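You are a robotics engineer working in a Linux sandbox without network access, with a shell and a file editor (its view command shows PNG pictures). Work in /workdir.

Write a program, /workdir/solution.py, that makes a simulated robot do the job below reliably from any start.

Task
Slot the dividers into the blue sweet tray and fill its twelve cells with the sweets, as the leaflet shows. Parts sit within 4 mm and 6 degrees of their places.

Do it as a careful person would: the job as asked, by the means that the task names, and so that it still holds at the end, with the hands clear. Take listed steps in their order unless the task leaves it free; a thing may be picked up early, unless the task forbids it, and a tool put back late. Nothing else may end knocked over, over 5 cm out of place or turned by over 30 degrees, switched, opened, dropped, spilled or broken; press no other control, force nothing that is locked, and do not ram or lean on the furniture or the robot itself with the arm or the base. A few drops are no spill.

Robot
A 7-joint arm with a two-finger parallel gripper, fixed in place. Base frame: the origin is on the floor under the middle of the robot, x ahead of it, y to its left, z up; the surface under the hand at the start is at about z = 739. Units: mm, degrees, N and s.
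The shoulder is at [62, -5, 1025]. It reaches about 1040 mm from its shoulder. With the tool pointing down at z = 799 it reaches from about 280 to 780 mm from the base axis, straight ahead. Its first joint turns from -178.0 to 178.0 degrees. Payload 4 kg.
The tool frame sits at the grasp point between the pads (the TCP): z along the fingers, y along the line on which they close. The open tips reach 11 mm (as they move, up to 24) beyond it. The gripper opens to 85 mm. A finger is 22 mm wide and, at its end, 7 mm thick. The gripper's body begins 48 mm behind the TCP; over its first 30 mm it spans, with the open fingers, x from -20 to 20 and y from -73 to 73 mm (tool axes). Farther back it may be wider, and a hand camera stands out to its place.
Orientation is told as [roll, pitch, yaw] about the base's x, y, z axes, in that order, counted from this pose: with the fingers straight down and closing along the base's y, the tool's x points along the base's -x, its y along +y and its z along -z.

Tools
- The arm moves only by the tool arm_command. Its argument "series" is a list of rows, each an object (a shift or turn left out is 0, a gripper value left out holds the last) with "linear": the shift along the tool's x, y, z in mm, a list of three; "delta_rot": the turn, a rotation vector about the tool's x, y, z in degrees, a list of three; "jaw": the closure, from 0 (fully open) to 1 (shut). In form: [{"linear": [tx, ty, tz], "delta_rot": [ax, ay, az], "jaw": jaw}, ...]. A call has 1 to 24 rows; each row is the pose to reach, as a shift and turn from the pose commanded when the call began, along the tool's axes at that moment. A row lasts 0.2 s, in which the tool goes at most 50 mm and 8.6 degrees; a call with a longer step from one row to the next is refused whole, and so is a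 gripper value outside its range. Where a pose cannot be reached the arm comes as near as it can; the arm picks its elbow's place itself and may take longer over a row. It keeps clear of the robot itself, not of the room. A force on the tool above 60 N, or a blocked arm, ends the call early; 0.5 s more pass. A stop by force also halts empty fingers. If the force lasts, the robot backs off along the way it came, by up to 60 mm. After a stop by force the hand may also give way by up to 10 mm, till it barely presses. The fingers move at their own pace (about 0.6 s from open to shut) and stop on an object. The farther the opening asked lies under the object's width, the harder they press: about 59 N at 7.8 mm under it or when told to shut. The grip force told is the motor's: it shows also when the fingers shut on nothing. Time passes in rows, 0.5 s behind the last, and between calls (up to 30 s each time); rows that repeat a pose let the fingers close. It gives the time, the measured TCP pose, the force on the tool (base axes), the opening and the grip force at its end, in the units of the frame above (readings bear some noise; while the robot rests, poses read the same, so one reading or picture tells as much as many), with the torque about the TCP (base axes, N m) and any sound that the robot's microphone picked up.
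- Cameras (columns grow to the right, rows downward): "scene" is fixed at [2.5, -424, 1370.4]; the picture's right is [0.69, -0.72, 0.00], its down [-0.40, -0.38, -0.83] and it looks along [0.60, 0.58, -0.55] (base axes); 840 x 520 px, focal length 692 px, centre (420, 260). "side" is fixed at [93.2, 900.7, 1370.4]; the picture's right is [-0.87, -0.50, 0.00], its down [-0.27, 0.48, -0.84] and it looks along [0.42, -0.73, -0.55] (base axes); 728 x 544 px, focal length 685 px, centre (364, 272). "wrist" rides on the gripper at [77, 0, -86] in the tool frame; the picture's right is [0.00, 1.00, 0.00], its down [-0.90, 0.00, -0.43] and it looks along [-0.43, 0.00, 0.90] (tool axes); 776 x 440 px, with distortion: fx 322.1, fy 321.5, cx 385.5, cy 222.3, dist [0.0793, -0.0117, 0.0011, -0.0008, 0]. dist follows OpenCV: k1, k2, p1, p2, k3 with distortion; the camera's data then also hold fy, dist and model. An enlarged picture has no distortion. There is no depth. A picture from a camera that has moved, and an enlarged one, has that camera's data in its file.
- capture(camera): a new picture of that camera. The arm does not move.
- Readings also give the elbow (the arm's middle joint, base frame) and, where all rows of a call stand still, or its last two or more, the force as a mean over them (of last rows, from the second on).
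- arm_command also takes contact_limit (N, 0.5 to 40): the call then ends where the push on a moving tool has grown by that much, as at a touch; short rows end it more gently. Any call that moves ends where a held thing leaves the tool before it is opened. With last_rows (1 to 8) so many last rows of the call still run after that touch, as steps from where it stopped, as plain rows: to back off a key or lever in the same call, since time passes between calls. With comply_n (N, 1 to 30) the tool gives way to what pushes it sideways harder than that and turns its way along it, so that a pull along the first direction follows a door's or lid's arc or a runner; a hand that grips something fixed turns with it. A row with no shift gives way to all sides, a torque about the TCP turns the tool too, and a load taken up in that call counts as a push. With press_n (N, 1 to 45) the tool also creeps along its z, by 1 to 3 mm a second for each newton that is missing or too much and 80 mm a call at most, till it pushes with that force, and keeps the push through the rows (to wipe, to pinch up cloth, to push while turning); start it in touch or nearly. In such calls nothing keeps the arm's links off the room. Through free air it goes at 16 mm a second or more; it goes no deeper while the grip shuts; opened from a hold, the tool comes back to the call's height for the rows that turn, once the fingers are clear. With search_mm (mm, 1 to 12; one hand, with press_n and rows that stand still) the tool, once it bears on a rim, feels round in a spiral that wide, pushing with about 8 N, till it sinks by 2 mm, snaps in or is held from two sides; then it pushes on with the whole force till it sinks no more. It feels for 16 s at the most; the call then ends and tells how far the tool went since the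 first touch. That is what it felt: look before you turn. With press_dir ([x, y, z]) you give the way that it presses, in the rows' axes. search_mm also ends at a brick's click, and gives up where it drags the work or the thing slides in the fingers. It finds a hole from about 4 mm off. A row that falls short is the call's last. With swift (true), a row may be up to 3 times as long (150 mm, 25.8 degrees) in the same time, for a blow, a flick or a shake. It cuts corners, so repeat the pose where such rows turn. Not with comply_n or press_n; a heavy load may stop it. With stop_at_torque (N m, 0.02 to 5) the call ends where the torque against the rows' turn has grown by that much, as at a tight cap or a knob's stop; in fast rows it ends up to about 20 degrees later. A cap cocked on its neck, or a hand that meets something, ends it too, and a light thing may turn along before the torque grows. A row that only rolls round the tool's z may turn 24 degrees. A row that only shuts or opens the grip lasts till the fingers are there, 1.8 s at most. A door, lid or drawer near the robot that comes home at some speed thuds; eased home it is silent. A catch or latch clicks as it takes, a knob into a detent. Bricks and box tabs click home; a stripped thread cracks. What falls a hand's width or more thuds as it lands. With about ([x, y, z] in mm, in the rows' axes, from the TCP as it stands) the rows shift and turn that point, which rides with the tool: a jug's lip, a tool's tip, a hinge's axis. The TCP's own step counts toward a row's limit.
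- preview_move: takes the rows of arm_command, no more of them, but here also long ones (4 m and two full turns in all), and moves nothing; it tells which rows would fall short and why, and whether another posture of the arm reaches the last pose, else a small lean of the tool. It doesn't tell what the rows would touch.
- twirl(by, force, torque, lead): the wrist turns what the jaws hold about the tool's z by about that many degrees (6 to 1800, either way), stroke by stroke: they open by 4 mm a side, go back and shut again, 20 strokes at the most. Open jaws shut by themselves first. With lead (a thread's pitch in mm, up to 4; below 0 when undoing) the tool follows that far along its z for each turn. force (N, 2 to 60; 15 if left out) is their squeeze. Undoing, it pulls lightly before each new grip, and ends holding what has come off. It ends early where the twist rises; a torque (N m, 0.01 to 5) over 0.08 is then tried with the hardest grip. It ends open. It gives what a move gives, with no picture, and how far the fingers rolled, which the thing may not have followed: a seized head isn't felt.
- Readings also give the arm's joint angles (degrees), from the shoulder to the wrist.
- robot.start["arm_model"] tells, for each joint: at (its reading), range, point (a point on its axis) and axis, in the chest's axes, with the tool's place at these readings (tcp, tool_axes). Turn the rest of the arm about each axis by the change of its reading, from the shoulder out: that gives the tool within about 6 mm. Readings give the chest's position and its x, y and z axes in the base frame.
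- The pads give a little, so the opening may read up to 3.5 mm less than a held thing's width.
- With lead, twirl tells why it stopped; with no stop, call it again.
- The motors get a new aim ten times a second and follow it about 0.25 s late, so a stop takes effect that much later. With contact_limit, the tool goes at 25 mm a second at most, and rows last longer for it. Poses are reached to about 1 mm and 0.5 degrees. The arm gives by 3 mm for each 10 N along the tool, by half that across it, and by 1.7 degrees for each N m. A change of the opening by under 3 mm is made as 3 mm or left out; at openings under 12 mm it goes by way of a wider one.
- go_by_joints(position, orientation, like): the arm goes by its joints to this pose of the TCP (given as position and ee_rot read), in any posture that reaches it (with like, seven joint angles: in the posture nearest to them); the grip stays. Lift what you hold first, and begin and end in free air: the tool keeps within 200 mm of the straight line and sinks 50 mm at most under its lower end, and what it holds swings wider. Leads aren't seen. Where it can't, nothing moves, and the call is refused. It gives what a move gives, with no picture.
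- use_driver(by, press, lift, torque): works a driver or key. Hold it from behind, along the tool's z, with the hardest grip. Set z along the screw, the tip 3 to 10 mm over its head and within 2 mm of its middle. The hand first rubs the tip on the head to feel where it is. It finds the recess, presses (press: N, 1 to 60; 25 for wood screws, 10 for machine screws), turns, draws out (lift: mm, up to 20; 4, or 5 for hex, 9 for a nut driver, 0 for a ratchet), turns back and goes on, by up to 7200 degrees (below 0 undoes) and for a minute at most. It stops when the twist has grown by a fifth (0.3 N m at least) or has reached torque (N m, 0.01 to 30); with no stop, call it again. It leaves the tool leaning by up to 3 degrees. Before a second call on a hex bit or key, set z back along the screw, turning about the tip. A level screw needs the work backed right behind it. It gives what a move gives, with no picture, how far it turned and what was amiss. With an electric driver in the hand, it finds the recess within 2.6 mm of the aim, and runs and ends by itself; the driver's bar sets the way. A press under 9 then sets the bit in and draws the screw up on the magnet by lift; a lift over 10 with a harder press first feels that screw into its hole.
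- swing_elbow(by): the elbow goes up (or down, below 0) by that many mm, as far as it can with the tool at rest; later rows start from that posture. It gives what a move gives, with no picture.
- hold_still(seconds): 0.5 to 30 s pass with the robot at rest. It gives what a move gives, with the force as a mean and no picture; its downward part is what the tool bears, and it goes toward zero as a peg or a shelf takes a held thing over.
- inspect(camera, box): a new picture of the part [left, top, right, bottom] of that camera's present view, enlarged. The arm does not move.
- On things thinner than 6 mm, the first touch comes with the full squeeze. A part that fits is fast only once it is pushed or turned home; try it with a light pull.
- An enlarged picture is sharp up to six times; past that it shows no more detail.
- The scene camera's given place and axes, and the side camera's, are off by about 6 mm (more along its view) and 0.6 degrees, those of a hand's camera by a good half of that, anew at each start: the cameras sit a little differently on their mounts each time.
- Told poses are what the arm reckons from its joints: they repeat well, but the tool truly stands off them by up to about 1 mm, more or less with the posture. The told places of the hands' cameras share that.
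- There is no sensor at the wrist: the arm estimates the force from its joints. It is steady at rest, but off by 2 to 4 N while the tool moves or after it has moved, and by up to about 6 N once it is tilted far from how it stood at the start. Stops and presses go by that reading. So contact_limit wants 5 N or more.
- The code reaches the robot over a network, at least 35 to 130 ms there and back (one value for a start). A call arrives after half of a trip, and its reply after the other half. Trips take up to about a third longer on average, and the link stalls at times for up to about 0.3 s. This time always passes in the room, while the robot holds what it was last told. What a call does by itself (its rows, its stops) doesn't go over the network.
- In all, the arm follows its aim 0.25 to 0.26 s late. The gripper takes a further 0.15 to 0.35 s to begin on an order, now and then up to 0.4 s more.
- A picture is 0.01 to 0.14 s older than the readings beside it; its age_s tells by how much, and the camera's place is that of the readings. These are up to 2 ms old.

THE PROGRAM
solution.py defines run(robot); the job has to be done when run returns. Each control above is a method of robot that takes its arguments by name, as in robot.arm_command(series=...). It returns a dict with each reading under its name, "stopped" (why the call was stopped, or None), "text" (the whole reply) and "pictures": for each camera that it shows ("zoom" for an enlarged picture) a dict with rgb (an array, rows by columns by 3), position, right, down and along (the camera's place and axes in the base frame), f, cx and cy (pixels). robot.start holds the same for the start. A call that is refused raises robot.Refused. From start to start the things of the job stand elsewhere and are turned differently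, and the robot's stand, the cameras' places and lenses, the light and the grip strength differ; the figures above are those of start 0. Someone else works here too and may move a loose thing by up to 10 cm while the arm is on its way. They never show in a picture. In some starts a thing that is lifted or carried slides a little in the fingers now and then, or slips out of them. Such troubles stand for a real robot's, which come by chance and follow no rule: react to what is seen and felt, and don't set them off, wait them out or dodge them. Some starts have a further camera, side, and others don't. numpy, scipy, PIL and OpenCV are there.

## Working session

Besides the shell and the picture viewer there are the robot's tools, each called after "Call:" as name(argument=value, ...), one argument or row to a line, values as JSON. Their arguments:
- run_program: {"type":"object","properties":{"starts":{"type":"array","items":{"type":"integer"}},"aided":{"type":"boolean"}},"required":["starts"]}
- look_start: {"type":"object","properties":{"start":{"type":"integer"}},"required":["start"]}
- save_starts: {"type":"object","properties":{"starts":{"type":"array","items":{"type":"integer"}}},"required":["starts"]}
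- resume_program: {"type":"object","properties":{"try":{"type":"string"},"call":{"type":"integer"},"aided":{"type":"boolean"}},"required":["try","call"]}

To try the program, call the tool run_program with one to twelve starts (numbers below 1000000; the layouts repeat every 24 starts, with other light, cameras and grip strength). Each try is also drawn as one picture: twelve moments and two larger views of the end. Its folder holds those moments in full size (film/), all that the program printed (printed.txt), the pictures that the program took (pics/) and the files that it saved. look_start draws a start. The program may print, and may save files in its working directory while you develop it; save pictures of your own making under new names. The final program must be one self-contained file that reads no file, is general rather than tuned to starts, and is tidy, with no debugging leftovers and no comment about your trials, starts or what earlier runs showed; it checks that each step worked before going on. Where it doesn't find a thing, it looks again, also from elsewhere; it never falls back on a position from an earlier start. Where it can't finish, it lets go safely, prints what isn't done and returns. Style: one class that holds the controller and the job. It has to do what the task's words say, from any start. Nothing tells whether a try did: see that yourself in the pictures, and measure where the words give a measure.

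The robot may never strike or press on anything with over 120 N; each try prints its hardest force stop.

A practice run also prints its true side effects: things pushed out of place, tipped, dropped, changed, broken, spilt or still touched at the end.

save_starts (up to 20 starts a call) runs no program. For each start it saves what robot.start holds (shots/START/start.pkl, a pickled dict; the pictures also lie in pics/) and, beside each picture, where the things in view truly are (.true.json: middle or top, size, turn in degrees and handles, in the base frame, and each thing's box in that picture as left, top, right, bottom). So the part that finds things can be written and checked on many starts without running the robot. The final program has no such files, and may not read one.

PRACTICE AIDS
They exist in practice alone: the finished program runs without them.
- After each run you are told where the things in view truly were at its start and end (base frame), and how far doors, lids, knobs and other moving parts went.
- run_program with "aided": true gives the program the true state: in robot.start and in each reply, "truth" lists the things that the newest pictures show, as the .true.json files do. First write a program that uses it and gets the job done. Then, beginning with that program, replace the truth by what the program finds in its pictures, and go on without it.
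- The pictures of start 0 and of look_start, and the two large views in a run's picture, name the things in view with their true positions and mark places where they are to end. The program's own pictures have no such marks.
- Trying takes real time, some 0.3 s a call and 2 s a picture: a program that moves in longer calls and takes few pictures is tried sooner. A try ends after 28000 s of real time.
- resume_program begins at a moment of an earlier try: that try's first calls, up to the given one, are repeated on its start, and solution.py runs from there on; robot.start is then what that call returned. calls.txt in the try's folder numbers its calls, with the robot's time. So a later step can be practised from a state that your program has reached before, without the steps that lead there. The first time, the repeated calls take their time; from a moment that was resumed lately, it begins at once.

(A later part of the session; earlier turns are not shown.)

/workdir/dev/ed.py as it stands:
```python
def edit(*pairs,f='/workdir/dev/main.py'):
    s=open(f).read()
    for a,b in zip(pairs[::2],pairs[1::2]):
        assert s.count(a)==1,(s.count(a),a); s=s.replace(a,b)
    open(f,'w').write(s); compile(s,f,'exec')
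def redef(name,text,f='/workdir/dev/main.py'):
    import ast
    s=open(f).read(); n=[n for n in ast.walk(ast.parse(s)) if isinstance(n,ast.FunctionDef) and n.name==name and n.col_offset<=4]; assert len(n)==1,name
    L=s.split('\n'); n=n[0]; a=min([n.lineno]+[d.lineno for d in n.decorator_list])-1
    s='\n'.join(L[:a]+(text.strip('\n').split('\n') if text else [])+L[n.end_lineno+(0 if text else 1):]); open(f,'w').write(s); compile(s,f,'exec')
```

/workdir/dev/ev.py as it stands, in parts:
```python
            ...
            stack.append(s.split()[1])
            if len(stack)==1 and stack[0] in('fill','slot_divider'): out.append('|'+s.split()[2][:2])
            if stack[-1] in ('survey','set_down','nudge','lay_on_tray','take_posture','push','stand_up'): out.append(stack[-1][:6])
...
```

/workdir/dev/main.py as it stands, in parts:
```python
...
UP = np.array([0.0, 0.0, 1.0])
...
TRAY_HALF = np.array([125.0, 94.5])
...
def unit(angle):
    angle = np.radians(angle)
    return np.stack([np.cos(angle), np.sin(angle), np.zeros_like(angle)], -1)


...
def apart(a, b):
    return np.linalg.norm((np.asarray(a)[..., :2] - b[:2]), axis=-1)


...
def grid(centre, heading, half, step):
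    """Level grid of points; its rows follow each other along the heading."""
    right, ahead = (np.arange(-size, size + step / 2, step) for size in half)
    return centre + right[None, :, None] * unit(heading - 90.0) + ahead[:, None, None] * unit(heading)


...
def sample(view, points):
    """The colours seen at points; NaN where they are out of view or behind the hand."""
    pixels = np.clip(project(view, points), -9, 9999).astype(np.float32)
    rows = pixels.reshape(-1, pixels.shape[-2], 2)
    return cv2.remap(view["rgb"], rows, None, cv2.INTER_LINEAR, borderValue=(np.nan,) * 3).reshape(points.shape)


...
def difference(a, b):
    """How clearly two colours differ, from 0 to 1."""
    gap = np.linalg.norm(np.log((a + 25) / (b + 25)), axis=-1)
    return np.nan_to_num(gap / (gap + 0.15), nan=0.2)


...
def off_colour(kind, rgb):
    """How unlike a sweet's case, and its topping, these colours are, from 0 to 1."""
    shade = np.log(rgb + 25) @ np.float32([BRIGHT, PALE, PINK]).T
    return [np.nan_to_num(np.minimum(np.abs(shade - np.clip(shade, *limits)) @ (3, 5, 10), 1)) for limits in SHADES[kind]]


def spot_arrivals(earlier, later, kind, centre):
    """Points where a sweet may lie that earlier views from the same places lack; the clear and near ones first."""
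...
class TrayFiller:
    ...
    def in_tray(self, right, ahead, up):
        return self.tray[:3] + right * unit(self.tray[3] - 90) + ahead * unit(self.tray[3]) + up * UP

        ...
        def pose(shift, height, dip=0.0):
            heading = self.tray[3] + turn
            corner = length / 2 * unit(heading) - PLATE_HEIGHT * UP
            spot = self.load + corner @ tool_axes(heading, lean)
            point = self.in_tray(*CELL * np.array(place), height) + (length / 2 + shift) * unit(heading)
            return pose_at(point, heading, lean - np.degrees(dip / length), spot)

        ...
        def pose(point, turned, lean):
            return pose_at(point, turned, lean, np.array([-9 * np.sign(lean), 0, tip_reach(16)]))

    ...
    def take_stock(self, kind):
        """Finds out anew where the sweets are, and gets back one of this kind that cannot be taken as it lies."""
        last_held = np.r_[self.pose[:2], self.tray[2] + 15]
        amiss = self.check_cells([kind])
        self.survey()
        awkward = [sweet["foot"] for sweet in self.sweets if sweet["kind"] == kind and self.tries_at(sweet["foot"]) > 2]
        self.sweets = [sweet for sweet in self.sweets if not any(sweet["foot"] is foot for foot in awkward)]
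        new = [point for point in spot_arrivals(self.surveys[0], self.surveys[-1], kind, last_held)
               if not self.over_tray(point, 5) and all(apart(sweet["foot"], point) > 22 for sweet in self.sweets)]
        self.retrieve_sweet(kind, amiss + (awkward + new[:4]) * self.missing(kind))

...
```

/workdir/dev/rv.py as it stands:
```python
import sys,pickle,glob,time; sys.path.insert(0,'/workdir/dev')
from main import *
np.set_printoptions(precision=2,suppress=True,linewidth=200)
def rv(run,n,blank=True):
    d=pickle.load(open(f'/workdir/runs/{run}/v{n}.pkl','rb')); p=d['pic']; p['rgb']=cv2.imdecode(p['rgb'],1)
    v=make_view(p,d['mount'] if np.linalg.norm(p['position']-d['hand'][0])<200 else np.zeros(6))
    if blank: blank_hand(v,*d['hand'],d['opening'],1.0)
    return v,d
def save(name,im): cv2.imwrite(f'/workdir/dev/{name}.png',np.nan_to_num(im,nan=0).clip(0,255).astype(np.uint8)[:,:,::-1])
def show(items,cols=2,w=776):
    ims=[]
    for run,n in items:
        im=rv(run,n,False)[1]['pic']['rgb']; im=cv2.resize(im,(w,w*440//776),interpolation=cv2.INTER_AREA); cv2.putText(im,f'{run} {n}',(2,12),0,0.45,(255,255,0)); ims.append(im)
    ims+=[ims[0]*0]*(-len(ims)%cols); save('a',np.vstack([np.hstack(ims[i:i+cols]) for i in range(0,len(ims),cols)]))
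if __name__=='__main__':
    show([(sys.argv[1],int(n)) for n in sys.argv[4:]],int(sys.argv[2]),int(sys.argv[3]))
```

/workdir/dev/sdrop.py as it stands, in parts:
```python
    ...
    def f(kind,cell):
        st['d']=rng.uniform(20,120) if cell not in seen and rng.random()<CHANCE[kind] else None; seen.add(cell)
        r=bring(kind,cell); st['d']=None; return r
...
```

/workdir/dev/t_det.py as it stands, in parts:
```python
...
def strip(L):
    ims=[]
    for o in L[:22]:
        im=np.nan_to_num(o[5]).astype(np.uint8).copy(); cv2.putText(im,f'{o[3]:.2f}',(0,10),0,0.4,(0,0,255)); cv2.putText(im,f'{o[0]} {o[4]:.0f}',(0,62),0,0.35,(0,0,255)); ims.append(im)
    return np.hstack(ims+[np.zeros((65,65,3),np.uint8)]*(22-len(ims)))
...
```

```bash
cd /workdir; python dev/rv.py 035_start224 2 600 277 285; grep -n "left the too" runs/03[345]*/log.txt | grep " arm 1 " | cut -c1-150 | head -20
```

```text
runs/033_start200/log.txt:431:  #203 arm 1 t 334.5 [ 472.2 -212.4  782.8] F [ 1.3 -0.2  0.7] op 40.3 0.8 j [ -8  41  26 107 -26  33 -10] STOP stopped 
runs/033_start203/log.txt:437:  #210 arm 1 t 336.2 [646.1 199.5 778.7] F [ 0.1 -1.6  0.3] op 41.7 1 j [22 51  5 80 -6 39  0] STOP stopped in row 1: th
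runs/033_start204/log.txt:294:  #149 arm 1 t 255.1 [790.5 277.3 782.2] F [-1.3  0.7  1. ] op 40.3 0.3 j [21 71  0 33  2 60 -7] STOP stopped in row 1: 
runs/034_start212/log.txt:318:  #163 arm 1 t 267.1 [891.3 245.1 770.6] F [-0.7  0.  -0.2] op 41.2 0.6 j [ 28  80  28  23  -4  50 -43] STOP stopped in 
runs/034_start218/log.txt:315: #161 arm 1 t 261.0 [ 759.2 -217.6  777.6] F [-0.3  0.   1.2] op 40.5 0.2 j [-16  66   2  44  -2  59   3] STOP stopped i
runs/034_start218/log.txt:316: #162 arm 1 t 261.5 [ 759.3 -217.6  777.7] F [-0.3  0.1  1.2] op 40.5 0 j [-16  66   2  44  -2  59   3] STOP stopped in 
runs/035_start220/log.txt:286:   #143 arm 1 t 243.1 [854.9 252.  766.8] F [-1.2 -2.3  0.3] op 40.0 0 j [13 74 -7 31  0 49 16] STOP stopped in row 1: t
runs/035_start222/log.txt:2820:    #1490 arm 1 t 2467.6 [550.7 488.6 784.9] F [1.5 1.9 2.7] op 43.9 0.4 j [42 68 -6 38  6 73 12] STOP stopped in row 1
runs/035_start224/log.txt:536:   #281 arm 1 t 468.6 [ 611.8 -155.9  782.9] F [0.6 0.2 0.5] op 40.8 0.1 j [-14  44   3  96  -6  24   6] STOP stopped in
runs/035_start225/log.txt:505:   #260 arm 1 t 473.1 [663.3 582.3 776.4] F [ 1.4 -0.1 -1.2] op 41.6 0.2 j [ 51  75  33  31 -38  53  13] STOP stopped in
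runs/035_start225/log.txt:1771:    #921 arm 1 t 1691.2 [543.9 435.  797.2] F [ 0.7 -0.9  1.6] op 21.3 1.5 j [  7  65 -46  72  18  43  62] STOP stopped
```

View /workdir/dev/a.png

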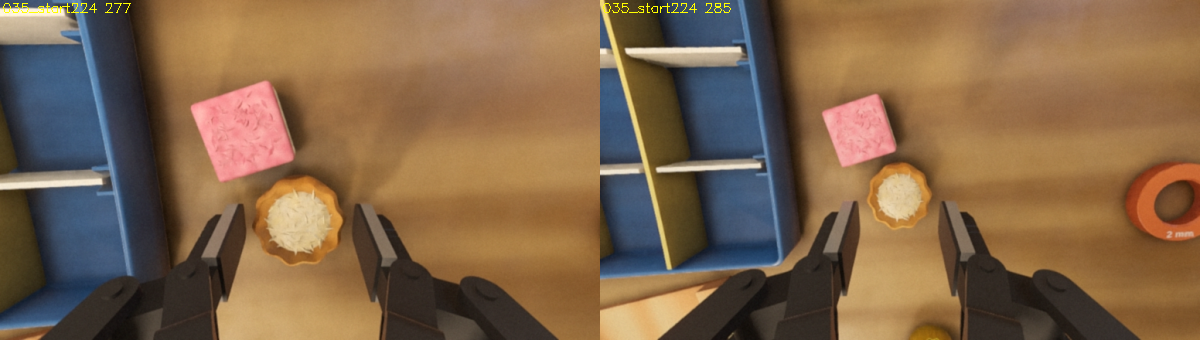

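```bash
cd /workdir; grep -n "calibrate True" runs/035_start224/log.txt; grep -n "take_sweet\|DROP\|set_down" runs/035_start224/log.txt | head -24 | cut -c1-120; dev/L 035 224 455 480 150; dev/L 035 224 575 600 150; dev/L 035 224 630 662 150
```

```text
19:< calibrate True [713.7  24.4 748.7 -12.4] err [-0.3  0.4 -0.3 -0.4]
277: > take_sweet {tart [827.1 251.3 748.7] 0} (-1.5 1)
294: < take_sweet True
296:  DROP 105.3 of 168.5
371:    > set_down None 55 0
376:    < set_down [526.8 147.3 748.7]
414: > take_sweet {tart [752.9 296.8 748.7] 0} (-1.5 1)
431: < take_sweet True
463: > take_sweet {tart [ 547.6 -199.2  748.7] 0} (1.5 1)
480: < take_sweet True
482:  DROP 65.7 of 240.8
527: > take_sweet {tart [ 616.4 -156.8  748.7] 0} (1.5 1)
544: < take_sweet False
582: > take_sweet {tart [531.2 130.2 748.7] 0} (1.5 1)
603: < take_sweet False
641: > take_sweet {tart [ 472.2 -213.3  748.7] 0} (1.5 1)
657: < take_sweet True
687: > take_sweet {tart [531.2 130.5 748.7] 0} (-1.5 -1)
704: < take_sweet True
736: > take_sweet {tart [ 617.  -157.   748.7] 0} (1.5 -1)
753: < take_sweet True
785: > take_sweet {square [739.2 222.6 748.7] 81.2} (-0.5 1)
801: < take_sweet True
803:  DROP 85.7 of 171.5
846: > take_sweet {square [ 664.2 -145.2  748.7] 2.64} (-0.5 1)
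 < settle True
< fill None
> fill tart
 > choose_sweet tart (1.5 1)
 #233 arm 15 [499.5 -178.1 850.4] F [-2.1 -0.3 1.9] op 85.2 0 j [1 30 33 114 -38 28 35] 
 #234 cap
 < measure ([547.6 -199.2 748.7] 0) off [-1.3 -0.3 0.]
 < choose_sweet {tart [547.6 -199.2 748.7] 0}
 > take_sweet {tart [547.6 -199.2 748.7] 0} (1.5 1)
 < plan_grasp [546.8 -196.1 782.6 -75. 10. 0.] room 12.2 turn -53.1
 #235 arm 13 [546.4 -196.1 811.9] F [-0.3 -0.5 2.9] op 54.3 0.1 j [14 51 53 96 -43 48 -21] 
 #236 arm 7 [546.8 -196.3 782.5] F [0. 0.4 2.7] op 54.3 0.1 j [13 53 52 97 -46 46 -19] 
 #237 cap
 < measure ([547.8 -199. 748.7] 0) off [0.2 0.2 0.]
 #238 arm 1 [546.9 -196.2 782.7] F [0.1 0.5 2.6] op 50.4 0 j [13 53 52 97 -46 46 -19] 
 #239 arm 1 [546.8 -196.3 782.6] F [-0.1 0.4 2.7] op 46.4 0.1 j [13 53 52 97 -46 46 -19] 
 #240 arm 1 [546.8 -196.3 782.7] F [-0.1 0.4 2.7] op 43.6 0.3 j [13 53 52 97 -46 46 -19] 
 #241 arm 1 [547.1 -196.2 783.6] F [-0.6 -0.1 4.5] op 38.7 1.9 j [13 53 52 97 -46 46 -19] 
 #242 hol 0 [547.1 -196.2 783.6] F [-0.3 -0.3 4.6] op 38.7 1.4 j [13 53 52 97 -46 46 -19] 
 < pinch None
 #243 arm 6 [546.7 -195.9 824.7] F [0.6 0.8 0.4] op 38.7 0.8 j [15 50 55 95 -42 50 -22] 
 #244 cap
 HELD coconut tart [-0.9 -0.5 23.9] tilt 0 yaw -24.0
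 < measure ([548.1 -199.4 790.8] 0) off [0.6 -0.3 0.]
 < holding True load [-2.4 0. 34.2]
 < take_sweet True
 < survey None 11 ((ball [-186 -87]) (ball [174 84]) (drop [-125 -274]) (tart [-64 -201]) (drop [217 -183]) (tart [283 -185]) (tart [198 -56]) (square
 < take_stock None
 > choose_sweet tart (1.5 1)
 #312 arm 12 [481.5 117. 850.6] F [-0.2 0.3 1.1] op 85.2 0 j [16 24 1 120 -2 20 3] 
 #313 cap
 < measure ([531.2 130.2 748.7] 0) off [0.6 -0.3 0.]
 < choose_sweet {tart [531.2 130.2 748.7] 0}
 > take_sweet {tart [531.2 130.2 748.7] 0} (1.5 1)
 < plan_grasp [531.2 127. 782.6 90. 10. 0.] room 15.4 turn 74.9
 #314 arm 17 [531.3 126.6 812.1] F [-0.9 0.3 1.2] op 54.3 0.1 j [-8 42 -27 97 12 41 68] 
 #315 arm 7 [531.2 127.3 782.6] F [-1.5 -0.8 0.2] op 54.3 0.1 j [-7 45 -25 98 13 37 68] 
 #316 cap
 < measure ([530.8 130. 748.7] 0) off [-0.3 -0.2 0.]
 #317 arm 1 [531.2 127.2 782.7] F [-1.6 -0.7 0.3] op 50.4 0.6 j [-7 45 -25 98 13 37 68] 
 #318 arm 1 [531.2 127.2 782.7] F [-1.5 -0.8 0.2] op 46.4 0.9 j [-7 45 -25 98 13 37 68] 
 #319 arm 1 [531.2 127.2 782.7] F [-1.5 -0.9 0.2] op 43.6 0.7 j [-7 45 -25 98 13 37 68] 
 #320 arm 1 [531.4 127. 782.9] F [0. 1.5 1.1] op 43.2 2.1 j [-7 45 -25 98 13 37 68] 
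 #321 hol 0 [531.5 127.1 782.5] F [-0.3 1.5 1.3] op 40.4 0.7 j [-7 45 -25 99 13 37 68] 
 < pinch None
 #322 arm 6 [531.3 127.2 789.] F [-0.3 0.7 1.4] op 40.4 0.1 j [-7 45 -26 98 13 37 68] STOP stopped in row 1: the held thing left the too
 #323 cap
 HELD coconut tart [-2.2 0.6 29.1] tilt 0 yaw 13.0
 < measure ([531.4 133.3 755.1] 0) off [0. 3. 0.]
 < holding True load [-0.5 0. 35.5]
 #324 arm 6 [531.4 127.5 824.8] F [0. 0.3 -0.2] op 40.4 0.2 j [-8 41 -27 97 12 42 68] 
 #325 cap
 #350 arm 3 [557.9 314.9 1010.5] F [-0.7 -1.3 2.3] op 85.2 0 j [41 35 9 65 1 73 -46] 
 #351 cap
 > map_clutter <51845>
 < map_clutter None
 < survey None 11 ((ball [-186 -87]) (ball [174 84]) (tart [-64 -201]) (drop [-126 -274]) (drop [217 -184]) (tart [284 -186]) (tart [198 -56]) (square
 < take_stock None
 > choose_sweet tart (1.5 1)
 #352 arm 19 [408.9 -180. 861.] F [-0.4 -0.4 2.9] op 85.2 0.1 j [-16 23 14 117 -10 35 10] 
 #353 cap
 < measure ([472.2 -213.3 748.7] 0) off [1.2 -0.6 0.]
 < choose_sweet {tart [472.2 -213.3 748.7] 0}
 > take_sweet {tart [472.2 -213.3 748.7] 0} (1.5 1)
 < plan_grasp [471.4 -211.9 782.2 -60. 5. 0.] room 15.4 turn -32.8
 #354 arm 10 [470.1 -211.8 811.4] F [-1.1 -0.6 3.2] op 54.3 0 j [-10 36 22 107 -18 35 -16] 
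 #355 arm 7 [470.4 -212. 781.8] F [-0.7 -0.9 2.7] op 54.3 0.1 j [-11 40 20 107 -20 31 -15] 
 #356 cap
 < measure ([472.2 -213.3 748.7] 0) off [-0.1 -0.1 0.]
 #357 arm 1 [470.5 -212. 781.6] F [-1.6 0.1 2.8] op 50.4 0 j [-11 40 20 107 -20 31 -15] 
 #358 arm 1 [470.5 -212. 781.6] F [-1.6 0.2 2.8] op 46.4 0.5 j [-11 40 20 107 -20 31 -15] 
 #359 arm 1 [470.5 -212. 781.6] F [-1.5 0.3 2.8] op 43.6 0 j [-11 40 20 107 -20 31 -15] 
 #360 arm 1 [470.5 -212. 782.3] F [-1.5 0.9 4.3] op 38.7 1.3 j [-11 40 20 107 -20 31 -15] 
 #361 hol 0 [470.5 -212. 782.2] F [-1.3 0.6 4.2] op 38.7 0.8 j [-11 40 20 107 -20 31 -15] 
 < pinch None
 #362 arm 6 [471.3 -211.8 824.4] F [-0.6 -1.5 1.5] op 38.7 0.8 j [-9 35 23 106 -17 37 -17] 
 #363 cap
 < measure ([472.9 -213.8 790.9] 0) off [0.8 -0.6 0.]
 < holding True load [-0.7 0. 34.]
 < take_sweet True
 > put_sweet tart (1.5 1)
 #364 arm 14 [727.6 -35.1 823.7] F [-0.1 -1.2 2.1] op 38.7 1.3 j [8 59 24 52 -18 68 -46] 
 #365 cap
 < measure ([729.4 -36.8 789.8] 0) off [0.7 0.3 0.]
 < holding True load [-0.6 0. 34.]
```

```bash
cd /workdir; cat > dev/t_tart.py <<'EOF'
import re,glob,sys
for run in sys.argv[1:]:
  for d in sorted(glob.glob(f'/workdir/runs/{run}_start*')):
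    L=[]
    for i,l in enumerate(open(d+'/log.txt')):
        L.append(l)
        if i>4000: break
    out=[]
    for i,l in enumerate(L):
        if '> take_sweet {tart' in l:
            j=next(k for k in range(i,len(L)) if '< take_sweet' in L[k])
            ops=[(m[1],m[2],'L' if 'left the' in x else '', 'h' if ' hol ' in x else '') for x in L[i:j] if (m:=re.search(r' op (\S+) (\S+)',x)) and float(m[1])<45]
            out.append(('OK ' if 'True' in L[j] else 'NO ')+' '.join(f'{h}{a}{l}' for a,b,l,h in ops[1:]))
    print(d.split('/')[-1],' | '.join(out))
EOF
python dev/t_tart.py 033 034 035
```

```text
033_start200 OK 39.7 h39.7 39.7 | OK 40.3 h40.3 40.3 | OK 39.2 h39.2 39.2 | OK 40.3L 40.3 h40.3 40.3
033_start201 OK 40.3 h40.3 40.3 | OK 40.3 h40.3 40.0 | OK 40.3 h40.3 40.3 | OK 40.0 h40.0 40.0L 40.0
033_start202 OK 40.8 h40.8 40.8 | OK 40.8 h40.8 40.8 | OK 40.8 h40.8 40.8 | OK 40.8 h40.8 40.8
033_start203 OK 41.1 h41.1 41.1 | OK 39.9 h39.9 39.9 | OK 40.5 h40.5 40.5 | OK 41.7L 41.7 h41.7 41.7
033_start204 OK 40.3L 40.0 h40.0 40.0 | OK 40.3 h40.3 40.3 | NO  | OK 38.7 h38.7 38.7 | OK 39.5 h39.3 39.3
033_start205 OK 40.7 h40.7 40.7 | OK 41.2 h41.2 41.2 | OK 36.1 h40.7 41.2L 40.7 | OK 41.6 h41.2 41.2
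033_start206 OK 40.8 h40.8 40.3 | OK 40.8 h40.8 40.8 | OK 40.8 h40.3 40.3 | NO  | OK 40.8 h40.8 40.8
033_start207 OK 40.9 h40.9 40.9 | OK 40.9 h40.9 40.9 | OK 40.0 h40.0 40.0 | OK 40.3 h40.3 40.3
033_start208 OK 40.2 h40.2 40.2 | OK 40.2 h40.2 40.2 | OK 40.2 h40.2 40.2 | OK 40.9 h40.2 40.2
033_start209 OK 40.4 h40.4 40.4 | OK 40.8 h40.8 40.8 | OK 40.8 h40.4 40.4 | OK 41.2 h40.8 40.8
033_start210 OK 42.2 h42.2 42.2 | OK 41.1 h41.1 41.1 | OK 41.4 h41.4 41.4 | OK 41.4 h41.4 41.4
033_start211 OK 40.7 h40.7 40.7 | OK 40.7 h40.7 40.7 | OK 40.7 h40.7 40.7 | OK 40.7 h40.7 40.7
034_start212 OK 40.1 h40.1 40.1 | OK 41.2L 41.2 h41.2 41.2 | OK 40.9 h41.2 40.9 | OK 40.5 h40.5 40.5 | OK 40.9 h40.9 40.9
034_start213 OK 41.6 h41.6 41.6 | OK 41.6 h41.6 41.6 | OK 41.2 h41.2 41.2 | OK 41.2 h41.2 41.2
034_start214 OK 41.3 h41.3 41.3 | OK 40.8 h40.8 40.8 | OK 40.8 h40.8 41.3 | OK 41.3 h41.3 41.3 | OK 40.8 h40.8 40.8
034_start215 OK 40.0 h40.0 40.0 | NO  | OK 40.3 h40.0 40.0 | OK 40.6 h40.6 40.6 | OK 40.0 h40.0 40.0 | OK 40.6 h40.6 40.6 | OK 39.7 h39.7 39.0 | OK 38.7 h38.7 38.7 | OK 40.6 h40.6 40.3
034_start216 OK 40.8 h40.8 40.8 | OK 40.8 h40.8 40.8 | OK 40.5 h40.5 40.8 | OK 40.5 h40.0 40.0 | OK 40.8 h40.8 40.8 | OK 40.5 h40.5 40.5 | OK 40.5 h40.5 40.5
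034_start217 OK 40.4 h40.4 40.4 | OK 39.6 h39.6 39.6 | OK 40.0 h40.0 39.6 | OK 40.4 h40.4 40.4 | OK 40.4 h40.4 40.4L 40.4 | OK 39.6 h39.6 39.6 | OK 40.8 h40.8 40.4
034_start218 OK 40.5 h40.5 40.5 | NO 40.5L 40.5L h40.5 40.5 | OK 38.8 h38.8 38.8 | OK 40.5 h40.5 40.5 | OK 38.8 h38.8 38.8
034_start219 OK 40.0 h40.0 40.0 | OK 40.8 h40.8 40.8 | OK 40.4 h40.8 40.4
035_start220 OK 40.0L 40.0 h40.0 40.0 | OK 40.3 h40.3 40.3 | NO  | OK 40.3 h40.3 40.3 | OK 40.3 h40.3 40.3 | OK 40.0 h40.0 40.0 | OK 38.4 h38.4 38.4
035_start221 OK 40.4 h40.8 40.4 | OK 40.8 h40.8 40.8 | OK 40.4 h40.4 40.4 | OK 40.8 h40.8 40.8 | OK 40.4 h40.4 40.4 | OK 40.4 h40.4 40.4
035_start222 OK 40.0 h40.0 40.0L 40.0 | OK 39.2 h39.2 39.2 | OK 39.2 h39.2 39.2 | OK 40.3 h40.3 40.3 | OK 38.2 h38.2 37.4
035_start223 NO  | OK 40.9 h40.9 40.9 | OK 41.2 h41.2 41.2 | OK 41.2 h41.2 41.2 | OK 41.2 h40.9 40.9 | OK 40.9 h40.9 40.9 | NO  | OK 40.3 37.1 h39.1 39.1
035_start224 OK 39.3 h39.3 39.3 | OK 38.7 h38.7 38.7 | OK 38.7 h38.7 38.7 | NO 40.8L 40.8 h40.4 40.8 | NO 43.2 h40.4 40.4L 40.4 | OK 38.7 h38.7 38.7 | OK 39.3 h39.3 39.3 | OK 39.3 h39.3 39.3
035_start225 OK 40.9 h40.9 40.9 | OK 41.6L 39.2 h39.2 39.2 | OK 40.2 h40.2 40.2 | NO  | OK 40.9 h40.9 40.9 | OK 41.3 h41.3 41.3
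```

```bash
cd /workdir; cat > dev/t_arr.py <<'EOF'
import sys,re; sys.path.insert(0,'/workdir/dev')
from rv import *
run=sys.argv[1]; L=open(f'/workdir/runs/{run}/log.txt').readlines()[:int(sys.argv[2])]
S=[]; kind=None; pos=None; last=None
for i,l in enumerate(L):
    s=l.strip()
    if m:=re.search(r' arm \d+ t \S+ \[\s*(\S+)\s+(\S+)',s): pos=np.array([float(m[1]),float(m[2])])
    if s.startswith('> take_stock'): kind=s.split()[2]; last=pos
    if s.startswith('> survey'): cur=[]
    elif s.startswith('< survey'): S.append((i+1,kind,last,cur,int(s.split()[3]),re.findall(r'\((\w+) \[\s*(-?\d+)\s+(-?\d+)\]',s))); cur=[]
    elif ' capture' in s and S+[1] and 'cur' in dir(): cur.append(int(s.split()[0][1:]))
first=[rv(run,n)[0] for n in S[0][3]]
for line,kind,last,ns,cnt,sw in S[1:]:
    nxt=''.join(L[line:line+3])
    if 'check_cells' not in nxt and 'retrieve' not in nxt: continue
    V=[rv(run,n) for n in ns]; tray=V[0][1]['tray']; A=np.array([unit(tray[3]-90),unit(tray[3]),UP])
    t=time.time(); P=spot_arrivals(first,[v[0] for v in V],kind,np.r_[last,tray[2]+15]); P=(P-tray[:3])@A.T
    sw=np.array([(float(a),float(b)) for _,a,b in sw])
    P=[p[:2].astype(int).tolist() for p in P if not (np.abs(p[:2])<TRAY_HALF+5).all() and apart(sw,p).min()>22]
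    T={(t['name'],*((t['centre']-tray[:3])@A.T).astype(int).tolist(),t['tilt']) for v in V for t in v[1]['truth'] if kind in t['name'] and t['tilt']>20}
    print(line,kind,P[:6],T,round(time.time()-t,1))
EOF
export OMP_NUM_THREADS=1; for s in 220 221 222 223 224 225; do echo $s; python dev/t_arr.py 035_start$s 3500; done
```

```text
220
382 tart [[194, -38], [-59, -166], [-81, -310], [-58, -216], [-53, -257], [140, 132]] set() 1.6
794 square [[-150, 0], [-501, 114], [369, -87], [44, 257], [144, -246], [404, -80]] {('pink coconut square', -84, -2, 21, 90)} 1.5
1019 square [[-157, -154], [-516, 125], [-477, 168], [-481, 93], [-334, 262], [-209, -453]] {('pink coconut square', -158, -157, 17, 90)} 1.5
1360 drop [[192, 1], [-153, 3], [143, 144], [-121, -303], [256, -14], [228, -233]] set() 1.4
221
385 tart [[146, -72], [-170, 40], [41, -156], [209, -84], [-39, -227], [-35, -197]] set() 1.6
1038 square [[138, 48], [544, 65], [506, 72], [550, 6], [447, -310], [85, -378]] {('pink coconut square', 143, 44, 16, 90)} 1.6
1527 drop [[173, 48], [153, -32], [-173, -226], [-385, 246], [-159, 44], [-119, 238]] set() 1.6
1803 drop [[27, -112], [173, 49], [164, -28], [146, 13], [-379, -89], [-163, 43]] set() 1.7
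2025 drop [[26, -112], [172, -8], [201, 59], [208, -41], [294, 46], [391, -221]] set() 1.6
2125 drop [[31, -112], [156, -20], [192, 60], [210, -40], [478, 170], [297, 43]] set() 1.5
2225 drop [[27, -114], [171, -10], [210, -41], [192, 62], [285, 47], [145, -62]] set() 1.7
2325 drop [[27, -113], [171, -9], [209, -42], [192, 61], [281, 46], [366, -81]] set() 1.5
222
343 tart [[-250, -159], [-213, -127], [64, 153], [145, 117], [72, 262], [29, 132]] {('coconut tart', -249, -157, 10, 180)} 1.6
573 tart [[37, -131], [112, -121], [38, -238], [-61, -234], [-48, -126], [-200, -186]] {('coconut tart', -197, -190, 10, 180)} 1.6
706 tart [[41, -130], [113, -119], [42, -222], [-60, -235], [-61, -164], [-48, -127]] {('coconut tart', -197, -190, 10, 180)} 1.6
792 tart [[37, -131], [39, -239], [-59, -234], [113, -121], [-204, -188], [-48, -127]] {('coconut tart', -196, -190, 10, 180)} 1.5
878 tart [[41, -131], [39, -239], [-58, -235], [113, -122], [-47, -164], [-204, -186]] {('coconut tart', -196, -190, 10, 180)} 1.6
964 tart [[41, -131], [39, -239], [-59, -235], [112, -120], [-48, -162], [-203, -201]] {('coconut tart', -197, -190, 10, 180)} 1.5
1050 tart [[41, -130], [39, -239], [-60, -235], [113, -121], [-47, -163], [-203, -188]] {('coconut tart', -196, -190, 10, 180)} 1.6
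1137 tart [[41, -131], [39, -239], [-59, -235], [112, -120], [-48, -127], [-204, -187]] {('coconut tart', -197, -190, 10, 180)} 1.5
1223 tart [[41, -130], [43, -222], [-59, -235], [112, -121], [-60, -164], [-48, -127]] {('coconut tart', -197, -190, 10, 180)} 1.7
1403 tart [[42, -130], [37, -238], [-60, -236], [-58, -126], [-203, -187], [544, -106]] {('coconut tart', -196, -190, 10, 180)} 1.5
1535 tart [[42, -130], [-60, -235], [-60, -164], [38, -239], [-49, -129], [-202, -188]] {('coconut tart', -197, -190, 10, 180)} 1.7
1623 tart [[-60, -233], [36, -130], [37, -238], [-203, -198], [-49, -128], [-331, -220]] {('coconut tart', -197, -190, 10, 180)} 1.5
1711 tart [[37, -131], [-59, -234], [43, -221], [40, -173], [-48, -175], [-203, -185]] {('coconut tart', -197, -190, 10, 180)} 1.5
1799 tart [[36, -130], [-60, -233], [-199, -186], [42, -220], [-48, -125], [-147, 49]] {('coconut tart', -197, -190, 10, 180)} 1.4
1887 tart [[-61, -233], [41, -129], [38, -239], [-202, -200], [-46, -159], [-48, -127]] {('coconut tart', -197, -190, 10, 180)} 1.5
1976 tart [[37, -130], [-59, -235], [38, -239], [-202, -198], [-47, -166], [-40, -128]] {('coconut tart', -197, -190, 10, 180)} 1.5
2064 tart [[36, -130], [-59, -235], [38, -239], [-202, -200], [-49, -127], [-197, -128]] {('coconut tart', -197, -190, 10, 180)} 1.6
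2152 tart [[37, -132], [-59, -235], [38, -239], [-60, -164], [-204, -200], [-49, -127]] {('coconut tart', -197, -190, 10, 180)} 1.4
2240 tart [[36, -130], [-60, -235], [38, -240], [-203, -187], [-47, -127], [-331, -220]] {('coconut tart', -197, -190, 10, 180)} 1.7
2329 tart [[37, -131], [-61, -234], [-202, -187], [38, -238], [-48, -126], [-333, -217]] {('coconut tart', -197, -190, 10, 180)} 1.6
2761 square [[-547, -80], [-114, -386], [-87, -443], [-548, -25], [-475, -3], [-331, -221]] {('pink coconut square', 183, -23, 17, 90)} 1.4
3139 square [[188, -27], [473, 171], [525, 112], [114, -353], [116, -430], [517, -45]] {('pink coconut square', 189, -22, 17, 90)} 1.6
3241 square [[-306, -204], [-45, -107], [-184, -334], [-488, -139], [-148, -356], [-141, -405]] {('pink coconut square', 189, -22, 17, 90)} 1.6
223
697 tart [[-64, 128], [-21, 204], [-73, 187], [-25, 170], [99, 170], [55, 261]] {('coconut tart', -64, 124, 19, 84)} 1.7
1358 square [[157, 44], [58, 170], [210, 157], [397, -2], [545, -80], [87, 207]] {('pink coconut square', 164, 43, 16, 90)} 1.7
1557 square [[40, 191], [158, 44], [84, 220], [28, 240], [-74, 222], [-25, 233]] {('pink coconut square', 165, 43, 16, 90)} 1.5
1818 drop [[186, 47], [-60, 116], [150, 186], [195, 186], [307, 231], [269, 187]] set() 1.5
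2019 drop [[179, -38], [186, 47], [-77, 117], [148, 186], [205, 186], [308, 230]] set() 1.5
2169 ball [[33, 218], [-85, 239], [246, 216], [51, 261], [-132, 215], [154, 43]] set() 1.6
224
334 tart [[-147, 48], [-261, 42], [-238, 88], [101, -381], [107, -190], [-178, 263]] {('coconut tart', -154, 48, 20, 84)} 2.0
1656 square [[-545, -214], [-439, -191], [-269, -387], [-379, -271], [-435, 180], [-462, -339]] {('pink coconut square', -80, 6, 22, 90)} 1.5
2070 square [[545, 8], [485, 185], [39, 231], [17, 230], [100, -392], [77, 151]] {('pink coconut square', -80, 6, 22, 90)} 1.5
2430 square [[-109, -422], [-27, 244], [-174, 269], [-201, 271], [-215, 170], [-470, 163]] {('pink coconut square', -80, 6, 22, 90)} 1.4
2792 square [[102, -392], [-441, -190], [-209, -332], [-265, -377], [43, 258], [0, 150]] {('pink coconut square', -80, 5, 22, 90)} 1.5
3153 square [[124, 155], [-437, 179], [-179, 151], [-219, 163], [76, 152], [114, 191]] {('pink coconut square', -80, 6, 22, 90)} 1.7
225
338 tart [[-169, 47], [-379, -84], [-538, -105], [-80, 142], [-162, -20], [-157, 183]] {('coconut tart', -93, 66, 24, 84)} 1.6
605 tart [[36, -153], [-59, -257], [40, -263], [39, -223], [-58, -150], [-62, -190]] set() 1.6
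1694 drop [[-139, -87], [64, -169], [64, -197], [-85, -185], [63, -235], [-85, -232]] {('coconut drop', -141, -96, 20, 79)} 1.5
2052 ball [[37, -152], [-53, -149], [34, -259], [-54, -257], [-53, -188], [35, -216]] {('tamarind ball', -16, 4, 20, 129)} 1.5
2179 ball [[36, -151], [542, -105], [33, -260], [145, -319], [538, -226], [514, -11]] {('tamarind ball', -16, 4, 20, 129)} 1.5
2334 ball [[35, -151], [-53, -149], [-54, -256], [34, -260], [-53, -188], [-370, -30]] {('tamarind ball', -19, 6, 20, 128)} 1.5Traceback (most recent call last):
  File "/workdir/dev/t_arr.py", line 19, in <module>
    P=[p[:2].astype(int).tolist() for p in P if not (np.abs(p[:2])<TRAY_HALF+5).all() and apart(sw,p).min()>22]
                                                                                          ~~~~~^^^^^^
  File "/workdir/dev/main.py", line 102, in apart
    return np.linalg.norm((np.asarray(a)[..., :2] - b[:2]), axis=-1)
                           ~~~~~~~~~~~~~~~~~~~~~~~^~~~~~~
ValueError: operands could not be broadcast together with shapes (0,) (2,) 
Traceback (most recent call last):
  File "/workdir/dev/t_arr.py", line 19, in <module>
    P=[p[:2].astype(int).tolist() for p in P if not (np.abs(p[:2])<TRAY_HALF+5).all() and apart(sw,p).min()>22]
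                                                                                          ~~~~~^^^^^^
  File "/workdir/dev/main.py", line 102, in apart
    return np.linalg.norm((np.asarray(a)[..., :2] - b[:2]), axis=-1)
                           ~~~~~~~~~~~~~~~~~~~~~~~^~~~~~~
ValueError: operands could not be broadcast together with shapes (0,) (2,) 
```

```bash
cd /workdir; sed -n 486,500p dev/main.py; cat > dev/t_arr2.py <<'EOF'
import sys,re; sys.path.insert(0,'/workdir/dev')
from rv import *
import main
def surveys(run,n=3500):
    L=open(f'/workdir/runs/{run}/log.txt').readlines()[:n]
    S={}; kind=None; pos=None; last=None; cur=[]
    for i,l in enumerate(L):
        s=l.strip()
        if m:=re.search(r' arm \d+ t \S+ \[\s*(\S+)\s+(\S+)',s): pos=np.array([float(m[1]),float(m[2])])
        if s.startswith('> take_stock'): kind=s.split()[2]; last=pos
        if s.startswith('> survey'): cur=[]
        elif s.startswith('< survey'): S[i+1]=(kind,last,cur,np.array([(float(a),float(b)) for _,a,b in re.findall(r'\((\w+) \[\s*(-?\d+)\s+(-?\d+)\]',s)]+[(9999,9999)])); cur=[]
        elif ' capture' in s: cur.append(int(s.split()[0][1:]))
    return S
CASES=[(220,1019,(-158,-157)),(221,1038,(143,44)),(222,343,(-249,-157)),(222,573,(-197,-190)),(222,2761,(183,-23)),(223,697,(-64,124)),(223,1557,(165,43)),(224,334,(-154,48)),(225,1694,(-141,-96)),(221,2025,(26,-112))]
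def load(st,line):
    run=f'035_start{st}'; S=surveys(run); f=S[min(S)]; kind,last,ns,sw=S[line]
    V=[rv(run,n) for n in ns]; return [rv(run,n)[0] for n in f[2]],[v[0] for v in V],kind,last,V[0][1]['tray'],sw,f[3]
if __name__=='__main__':
    rows=[]
    for st,line,true in [CASES[int(i)] for i in sys.argv[1:]]:
        A,B,kind,last,tray,sw,_=load(st,line)
        pts=grid(tray[:3]+15*UP-60*unit(tray[3]),tray[3],(380,280),1.3)
        rows.append(np.hstack([np.nanmedian([np.where((apart(pts,v['eye'])<300)[...,None],sample(v,pts),np.nan) for v in W],0)[::-1] for W in (A,B)]))
    save('a',np.vstack(rows))
EOF
export OMP_NUM_THREADS=1; python dev/t_arr2.py 3 4 9 2>/dev/null
```

```text
    return centre + shifts[25 + peak] * along, direction


def difference(a, b):
    """How clearly two colours differ, from 0 to 1."""
    gap = np.linalg.norm(np.log((a + 25) / (b + 25)), axis=-1)
    return np.nan_to_num(gap / (gap + 0.15), nan=0.2)


def edge_strength(view, points, across):
    across = across / np.linalg.norm(across, axis=-1, keepdims=True)
    return difference(sample(view, points + across), sample(view, points - across)).mean(-1)


def spot_edges(views, centre, length):
```

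View /workdir/dev/a.png

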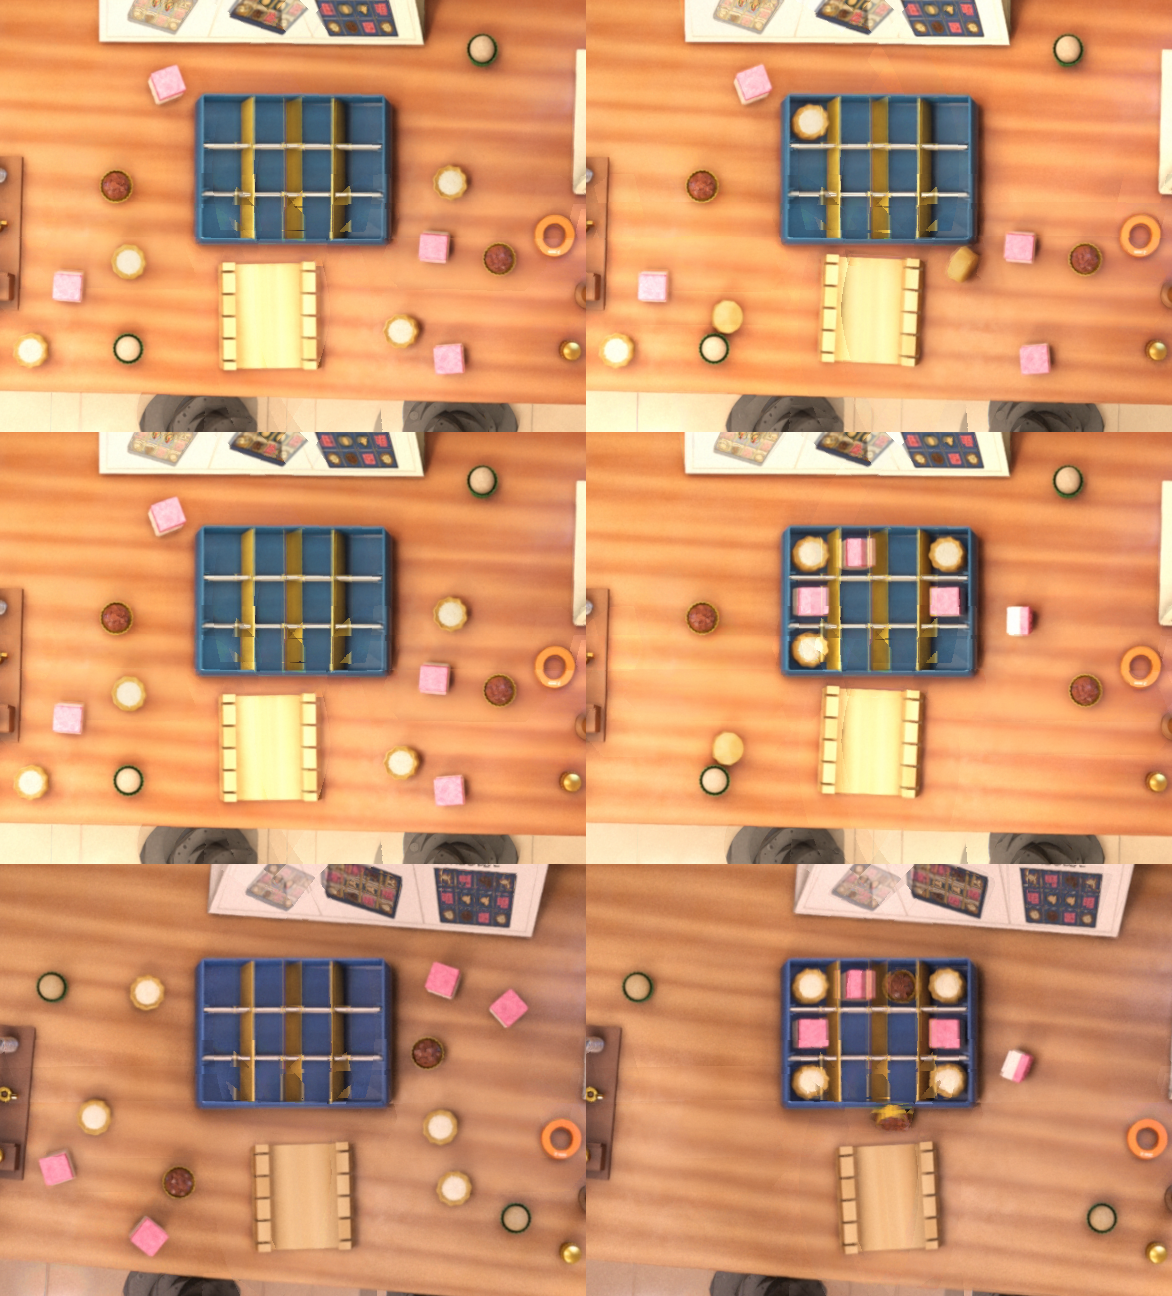

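```bash
cd /workdir; cat > dev/t_arr3.py <<'EOF'
from t_arr2 import *
import warnings
def mosaic(views, points):
    rgb = np.array([sample(view, points) for view in views])
    far = np.array([apart(points, view["eye"]) > 300 for view in views])
    rgb[far] = np.nan
    rgb.sort(0)
    return np.take_along_axis(rgb, (~np.isnan(rgb)).sum(0, keepdims=True) // 2, 0)[0]
def arr(earlier, later, kind, centre,q,r):
    points = grid(centre, 0.0, (500, 500), 2.5)
    before, rgb = mosaic(earlier, points), mosaic(later, points)
    around = np.array([np.roll(rgb, step, (0, 1)) for step in np.round(r * unit(np.arange(0, 360, 30.0))[:, :2]).astype(int)])
    score = np.minimum(difference(rgb, before), np.sort(difference(rgb, around), 0)[q])
    score = cv2.blur(score * (1 - np.minimum(*off_colour(kind, rgb))) * ~np.isnan(rgb[..., 0]), (11, 11))
    peaks = (score > 0.2) & (score == ndimage.maximum_filter(score, 17))
    o=np.argsort(apart(points[peaks], centre) / 3000 - score[peaks])
    return points[peaks][o],score[peaks][o]
for st,line,true in CASES:
    A,B,kind,last,tray,sw,_=load(st,line); M=np.array([unit(tray[3]-90),unit(tray[3]),UP])
    for q,r in((1,12),(3,12),(3,14)):
        P,s=arr(A,B,kind,np.r_[last,tray[2]+15],q,r); P=(P-tray[:3])@M.T
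        P=[('T' if apart(p,np.array(true))<22 else '')+('k' if apart(sw,p).min()<22 else '')+f'{v:.2f}' for p,v in zip(P,s) if not (np.abs(p[:2])<TRAY_HALF+5).all()]
        print(st,line,kind,q,r,P[:6])
EOF
cd dev; OMP_NUM_THREADS=1 python t_arr3.py
```

```text
220 1019 square 1 12 ['T0.79', 'k0.64', '0.44', '0.44', '0.43', '0.37']
220 1019 square 3 12 ['T0.84', 'k0.65', '0.44', '0.49', '0.39', '0.46']
220 1019 square 3 14 ['T0.83', 'k0.65', '0.51', '0.46', '0.40', '0.49']
221 1038 square 1 12 ['T0.79', '0.25', '0.32', '0.33', '0.32', '0.29']
221 1038 square 3 12 ['T0.86', '0.44', '0.36', '0.34', '0.37', '0.35']
221 1038 square 3 14 ['T0.86', '0.44', '0.37', '0.34', '0.36', '0.35']
222 343 tart 1 12 ['T0.56', 'k0.41', 'k0.43', '0.31', '0.35', '0.29']
222 343 tart 3 12 ['T0.62', '0.39', '0.43', '0.34', '0.36', '0.41']
222 343 tart 3 14 ['T0.64', '0.42', '0.42', '0.37', '0.34', '0.34']
222 573 tart 1 12 ['0.53', 'T0.56', '0.49', '0.44', 'k0.44', '0.41']
222 573 tart 3 12 ['0.57', '0.56', '0.58', 'T0.62', '0.53', '0.47']
222 573 tart 3 14 ['0.58', '0.56', '0.60', 'T0.63', '0.53', '0.48']
222 2761 square 1 12 ['0.35', '0.40', '0.31', 'k0.23', '0.26', '0.22']
222 2761 square 3 12 ['0.42', '0.37', '0.36', '0.34', '0.33', '0.29']
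222 2761 square 3 14 ['0.43', '0.36', '0.32', '0.36', '0.28', '0.34']
223 697 tart 1 12 ['T0.68', '0.50', '0.51', '0.36', '0.35', '0.37']
223 697 tart 3 12 ['T0.76', '0.59', '0.61', '0.52', '0.52', '0.46']
223 697 tart 3 14 ['T0.77', '0.60', '0.62', '0.51', '0.51', '0.51']
223 1557 square 1 12 ['T0.74', '0.59', '0.54', '0.51', '0.49', '0.45']
223 1557 square 3 12 ['T0.78', '0.76', '0.72', '0.59', '0.60', '0.64']
223 1557 square 3 14 ['0.79', 'T0.78', '0.75', '0.66', '0.63', '0.62']
224 334 tart 1 12 ['T0.66', '0.38', '0.33', '0.45', '0.32', '0.33']
224 334 tart 3 12 ['T0.73', '0.42', '0.51', '0.38', '0.36', '0.38']
224 334 tart 3 14 ['T0.74', '0.42', '0.51', '0.37', '0.37', '0.34']
225 1694 drop 1 12 ['T0.64', '0.53', '0.54', '0.53', '0.44', '0.50']
225 1694 drop 3 12 ['T0.75', '0.61', '0.59', '0.61', '0.52', '0.54']
225 1694 drop 3 14 ['T0.75', '0.62', '0.61', '0.55', '0.52', '0.45']
221 2025 drop 1 12 ['T0.69', '0.43', '0.36', '0.35', '0.36', '0.38']
221 2025 drop 3 12 ['T0.75', '0.45', '0.45', '0.45', '0.41', '0.38']
221 2025 drop 3 14 ['T0.75', '0.45', '0.45', '0.47', '0.41', '0.38']
```

```bash
cd /workdir/dev; cat > /tmp/t.py <<'EOF'
import sys; sys.path.insert(0,'/workdir/dev')
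from t_arr2 import *
A,B,kind,last,tray,sw,_=load(222,2761); print(last,tray)
p=tray[:3]+183*unit(tray[3]-90)-23*unit(tray[3])+15*UP; print(p)
EOF
python /tmp/t.py; cd ..; dev/L 035 222 2700 2735 140
```

```text
[511.9 452.1] [691.73  25.6  733.39 -10.43]
[ 635.99 -150.22  748.39]
 #1418 cap
 #1419 arm 3 [389.8 -173.4 995.] F [0.7 1.4 2.4] op 85.3 0 j [-12 5 20 112 -7 53 25] 
 #1420 cap
 #1421 arm 3 [434.3 -180.3 995.] F [-1. 1.8 0.3] op 85.3 0 j [-11 11 19 105 -8 55 24] 
 #1422 cap
 #1423 arm 7 [638.8 -162.6 978.8] F [0.7 -1.4 2.3] op 85.3 0 j [-9 23 11 99 -21 26 25] 
 #1424 cap
 #1425 arm 3 [628.8 -217.3 979.6] F [0.5 -0.1 2.2] op 85.3 0.1 j [-19 25 7 97 -24 28 34] 
 #1426 cap
 #1427 arm 3 [584.4 -208.8 978.8] F [-0.6 0.2 0.6] op 85.3 0.1 j [-22 19 5 105 -26 25 37] 
 #1428 cap
 #1429 arm 14 [710.7 220.4 980.] F [0.7 -0.3 0.7] op 85.3 0 j [46 40 36 76 -7 41 -28] 
 #1430 cap
 #1431 arm 3 [720. 274.3 979.6] F [-0.3 1.3 0.9] op 85.3 0 j [49 45 37 66 -7 46 -33] 
 #1432 cap
 #1433 arm 3 [674.9 282.9 979.4] F [1. 1.5 0.9] op 85.3 0.1 j [55 41 39 75 -5 43 -37] 
 #1434 cap
 #1435 arm 7 [470.3 264.8 995.5] F [1.2 1.7 2.1] op 85.3 0 j [61 24 35 90 -8 62 -36] 
 #1436 cap
 #1437 arm 3 [481.2 319.3 995.] F [0.5 0.2 4.2] op 85.3 0 j [62 29 34 81 -9 66 -40] 
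 #1438 cap
 #1439 arm 3 [525. 310.5 995.2] F [1.4 1.6 3.1] op 85.3 0.1 j [56 33 32 75 -11 68 -36] 
 #1440 cap
 > map_clutter <43655>
 < map_clutter None
 < survey None 5 ((ball [-214 -231]) (drop [266 -114]) (drop [-230 -21]) (ball [245 154]) (square [-429 -224])) 9312
 < take_stock None
 > choose_sweet square (0.5 -1)
 #1441 arm 14 [511.9 452.1 835.6] F [1.5 0. 2.2] op 85.3 0 j [50 46 10 79 -12 40 8] 
 #1442 cap
 < choose_sweet None
 > take_stock square
 > survey
 #1443 arm 18 [399.6 -118.9 994.9] F [0.6 1.4 2.3] op 85.3 0 j [16 3 40 114 -6 53 16] 
 #1444 cap
 #1445 arm 3 [389.7 -173.3 995.1] F [1.9 1.4 2.3] op 85.3 0 j [8 6 43 112 -10 54 29] 
```

```bash
cd /workdir/dev; cat > /tmp/e2.py <<'EOF'
import sys; sys.path.insert(0,'/workdir/dev')
from ed import *
redef('spot_arrivals','''
def mosaic(views, points):
    """The median colour of points in those views that see them from above."""
    rgb = np.array([sample(view, points) for view in views])
    rgb[np.array([apart(points, view["eye"]) > 300 for view in views])] = np.nan
    return np.take_along_axis(np.sort(rgb, 0), (~np.isnan(rgb)).sum(0, keepdims=True) // 2, 0)[0]


def spot_arrivals(earlier, later, kind, centre):
    """Points where a sweet may lie that the earlier views lack; the clear and central ones first."""
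    points = grid(centre, 0.0, (480, 480), 2.5)
    before, rgb = mosaic(earlier, points), mosaic(later, points)
    ring = np.round(12 * unit(np.arange(0, 360, 30.0))[:, :2]).astype(int)
    contrast = np.sort(difference(rgb, np.array([np.roll(rgb, step, (0, 1)) for step in ring])), 0)[1]
    score = np.minimum(difference(rgb, before), contrast) * (1 - np.minimum(*off_colour(kind, rgb)))
    score = cv2.blur(score * ~np.isnan(rgb[..., 0]), (11, 11))
    peaks = (score > 0.3) & (score == ndimage.maximum_filter(score, 17))
    return points[peaks][np.argsort(apart(points[peaks], centre) / 3000 - score[peaks])]
''')
edit('''        last_held = np.r_[self.pose[:2], self.tray[2] + 15]
''','',
'kind, last_held)','kind, self.in_tray(0, -60, 15))')
edit("stack[0] in('fill','slot_divider'): out.append('|'+s.split()[2][:2])","stack[0] in('slot_divider',) or stack[-1]=='bring_sweet': out.append('|'+s.split()[2][:2])",f='/workdir/dev/ev.py')
EOF
python /tmp/e2.py; cd ..; cp dev/main.py solution.py
```

```text
(no output)
```

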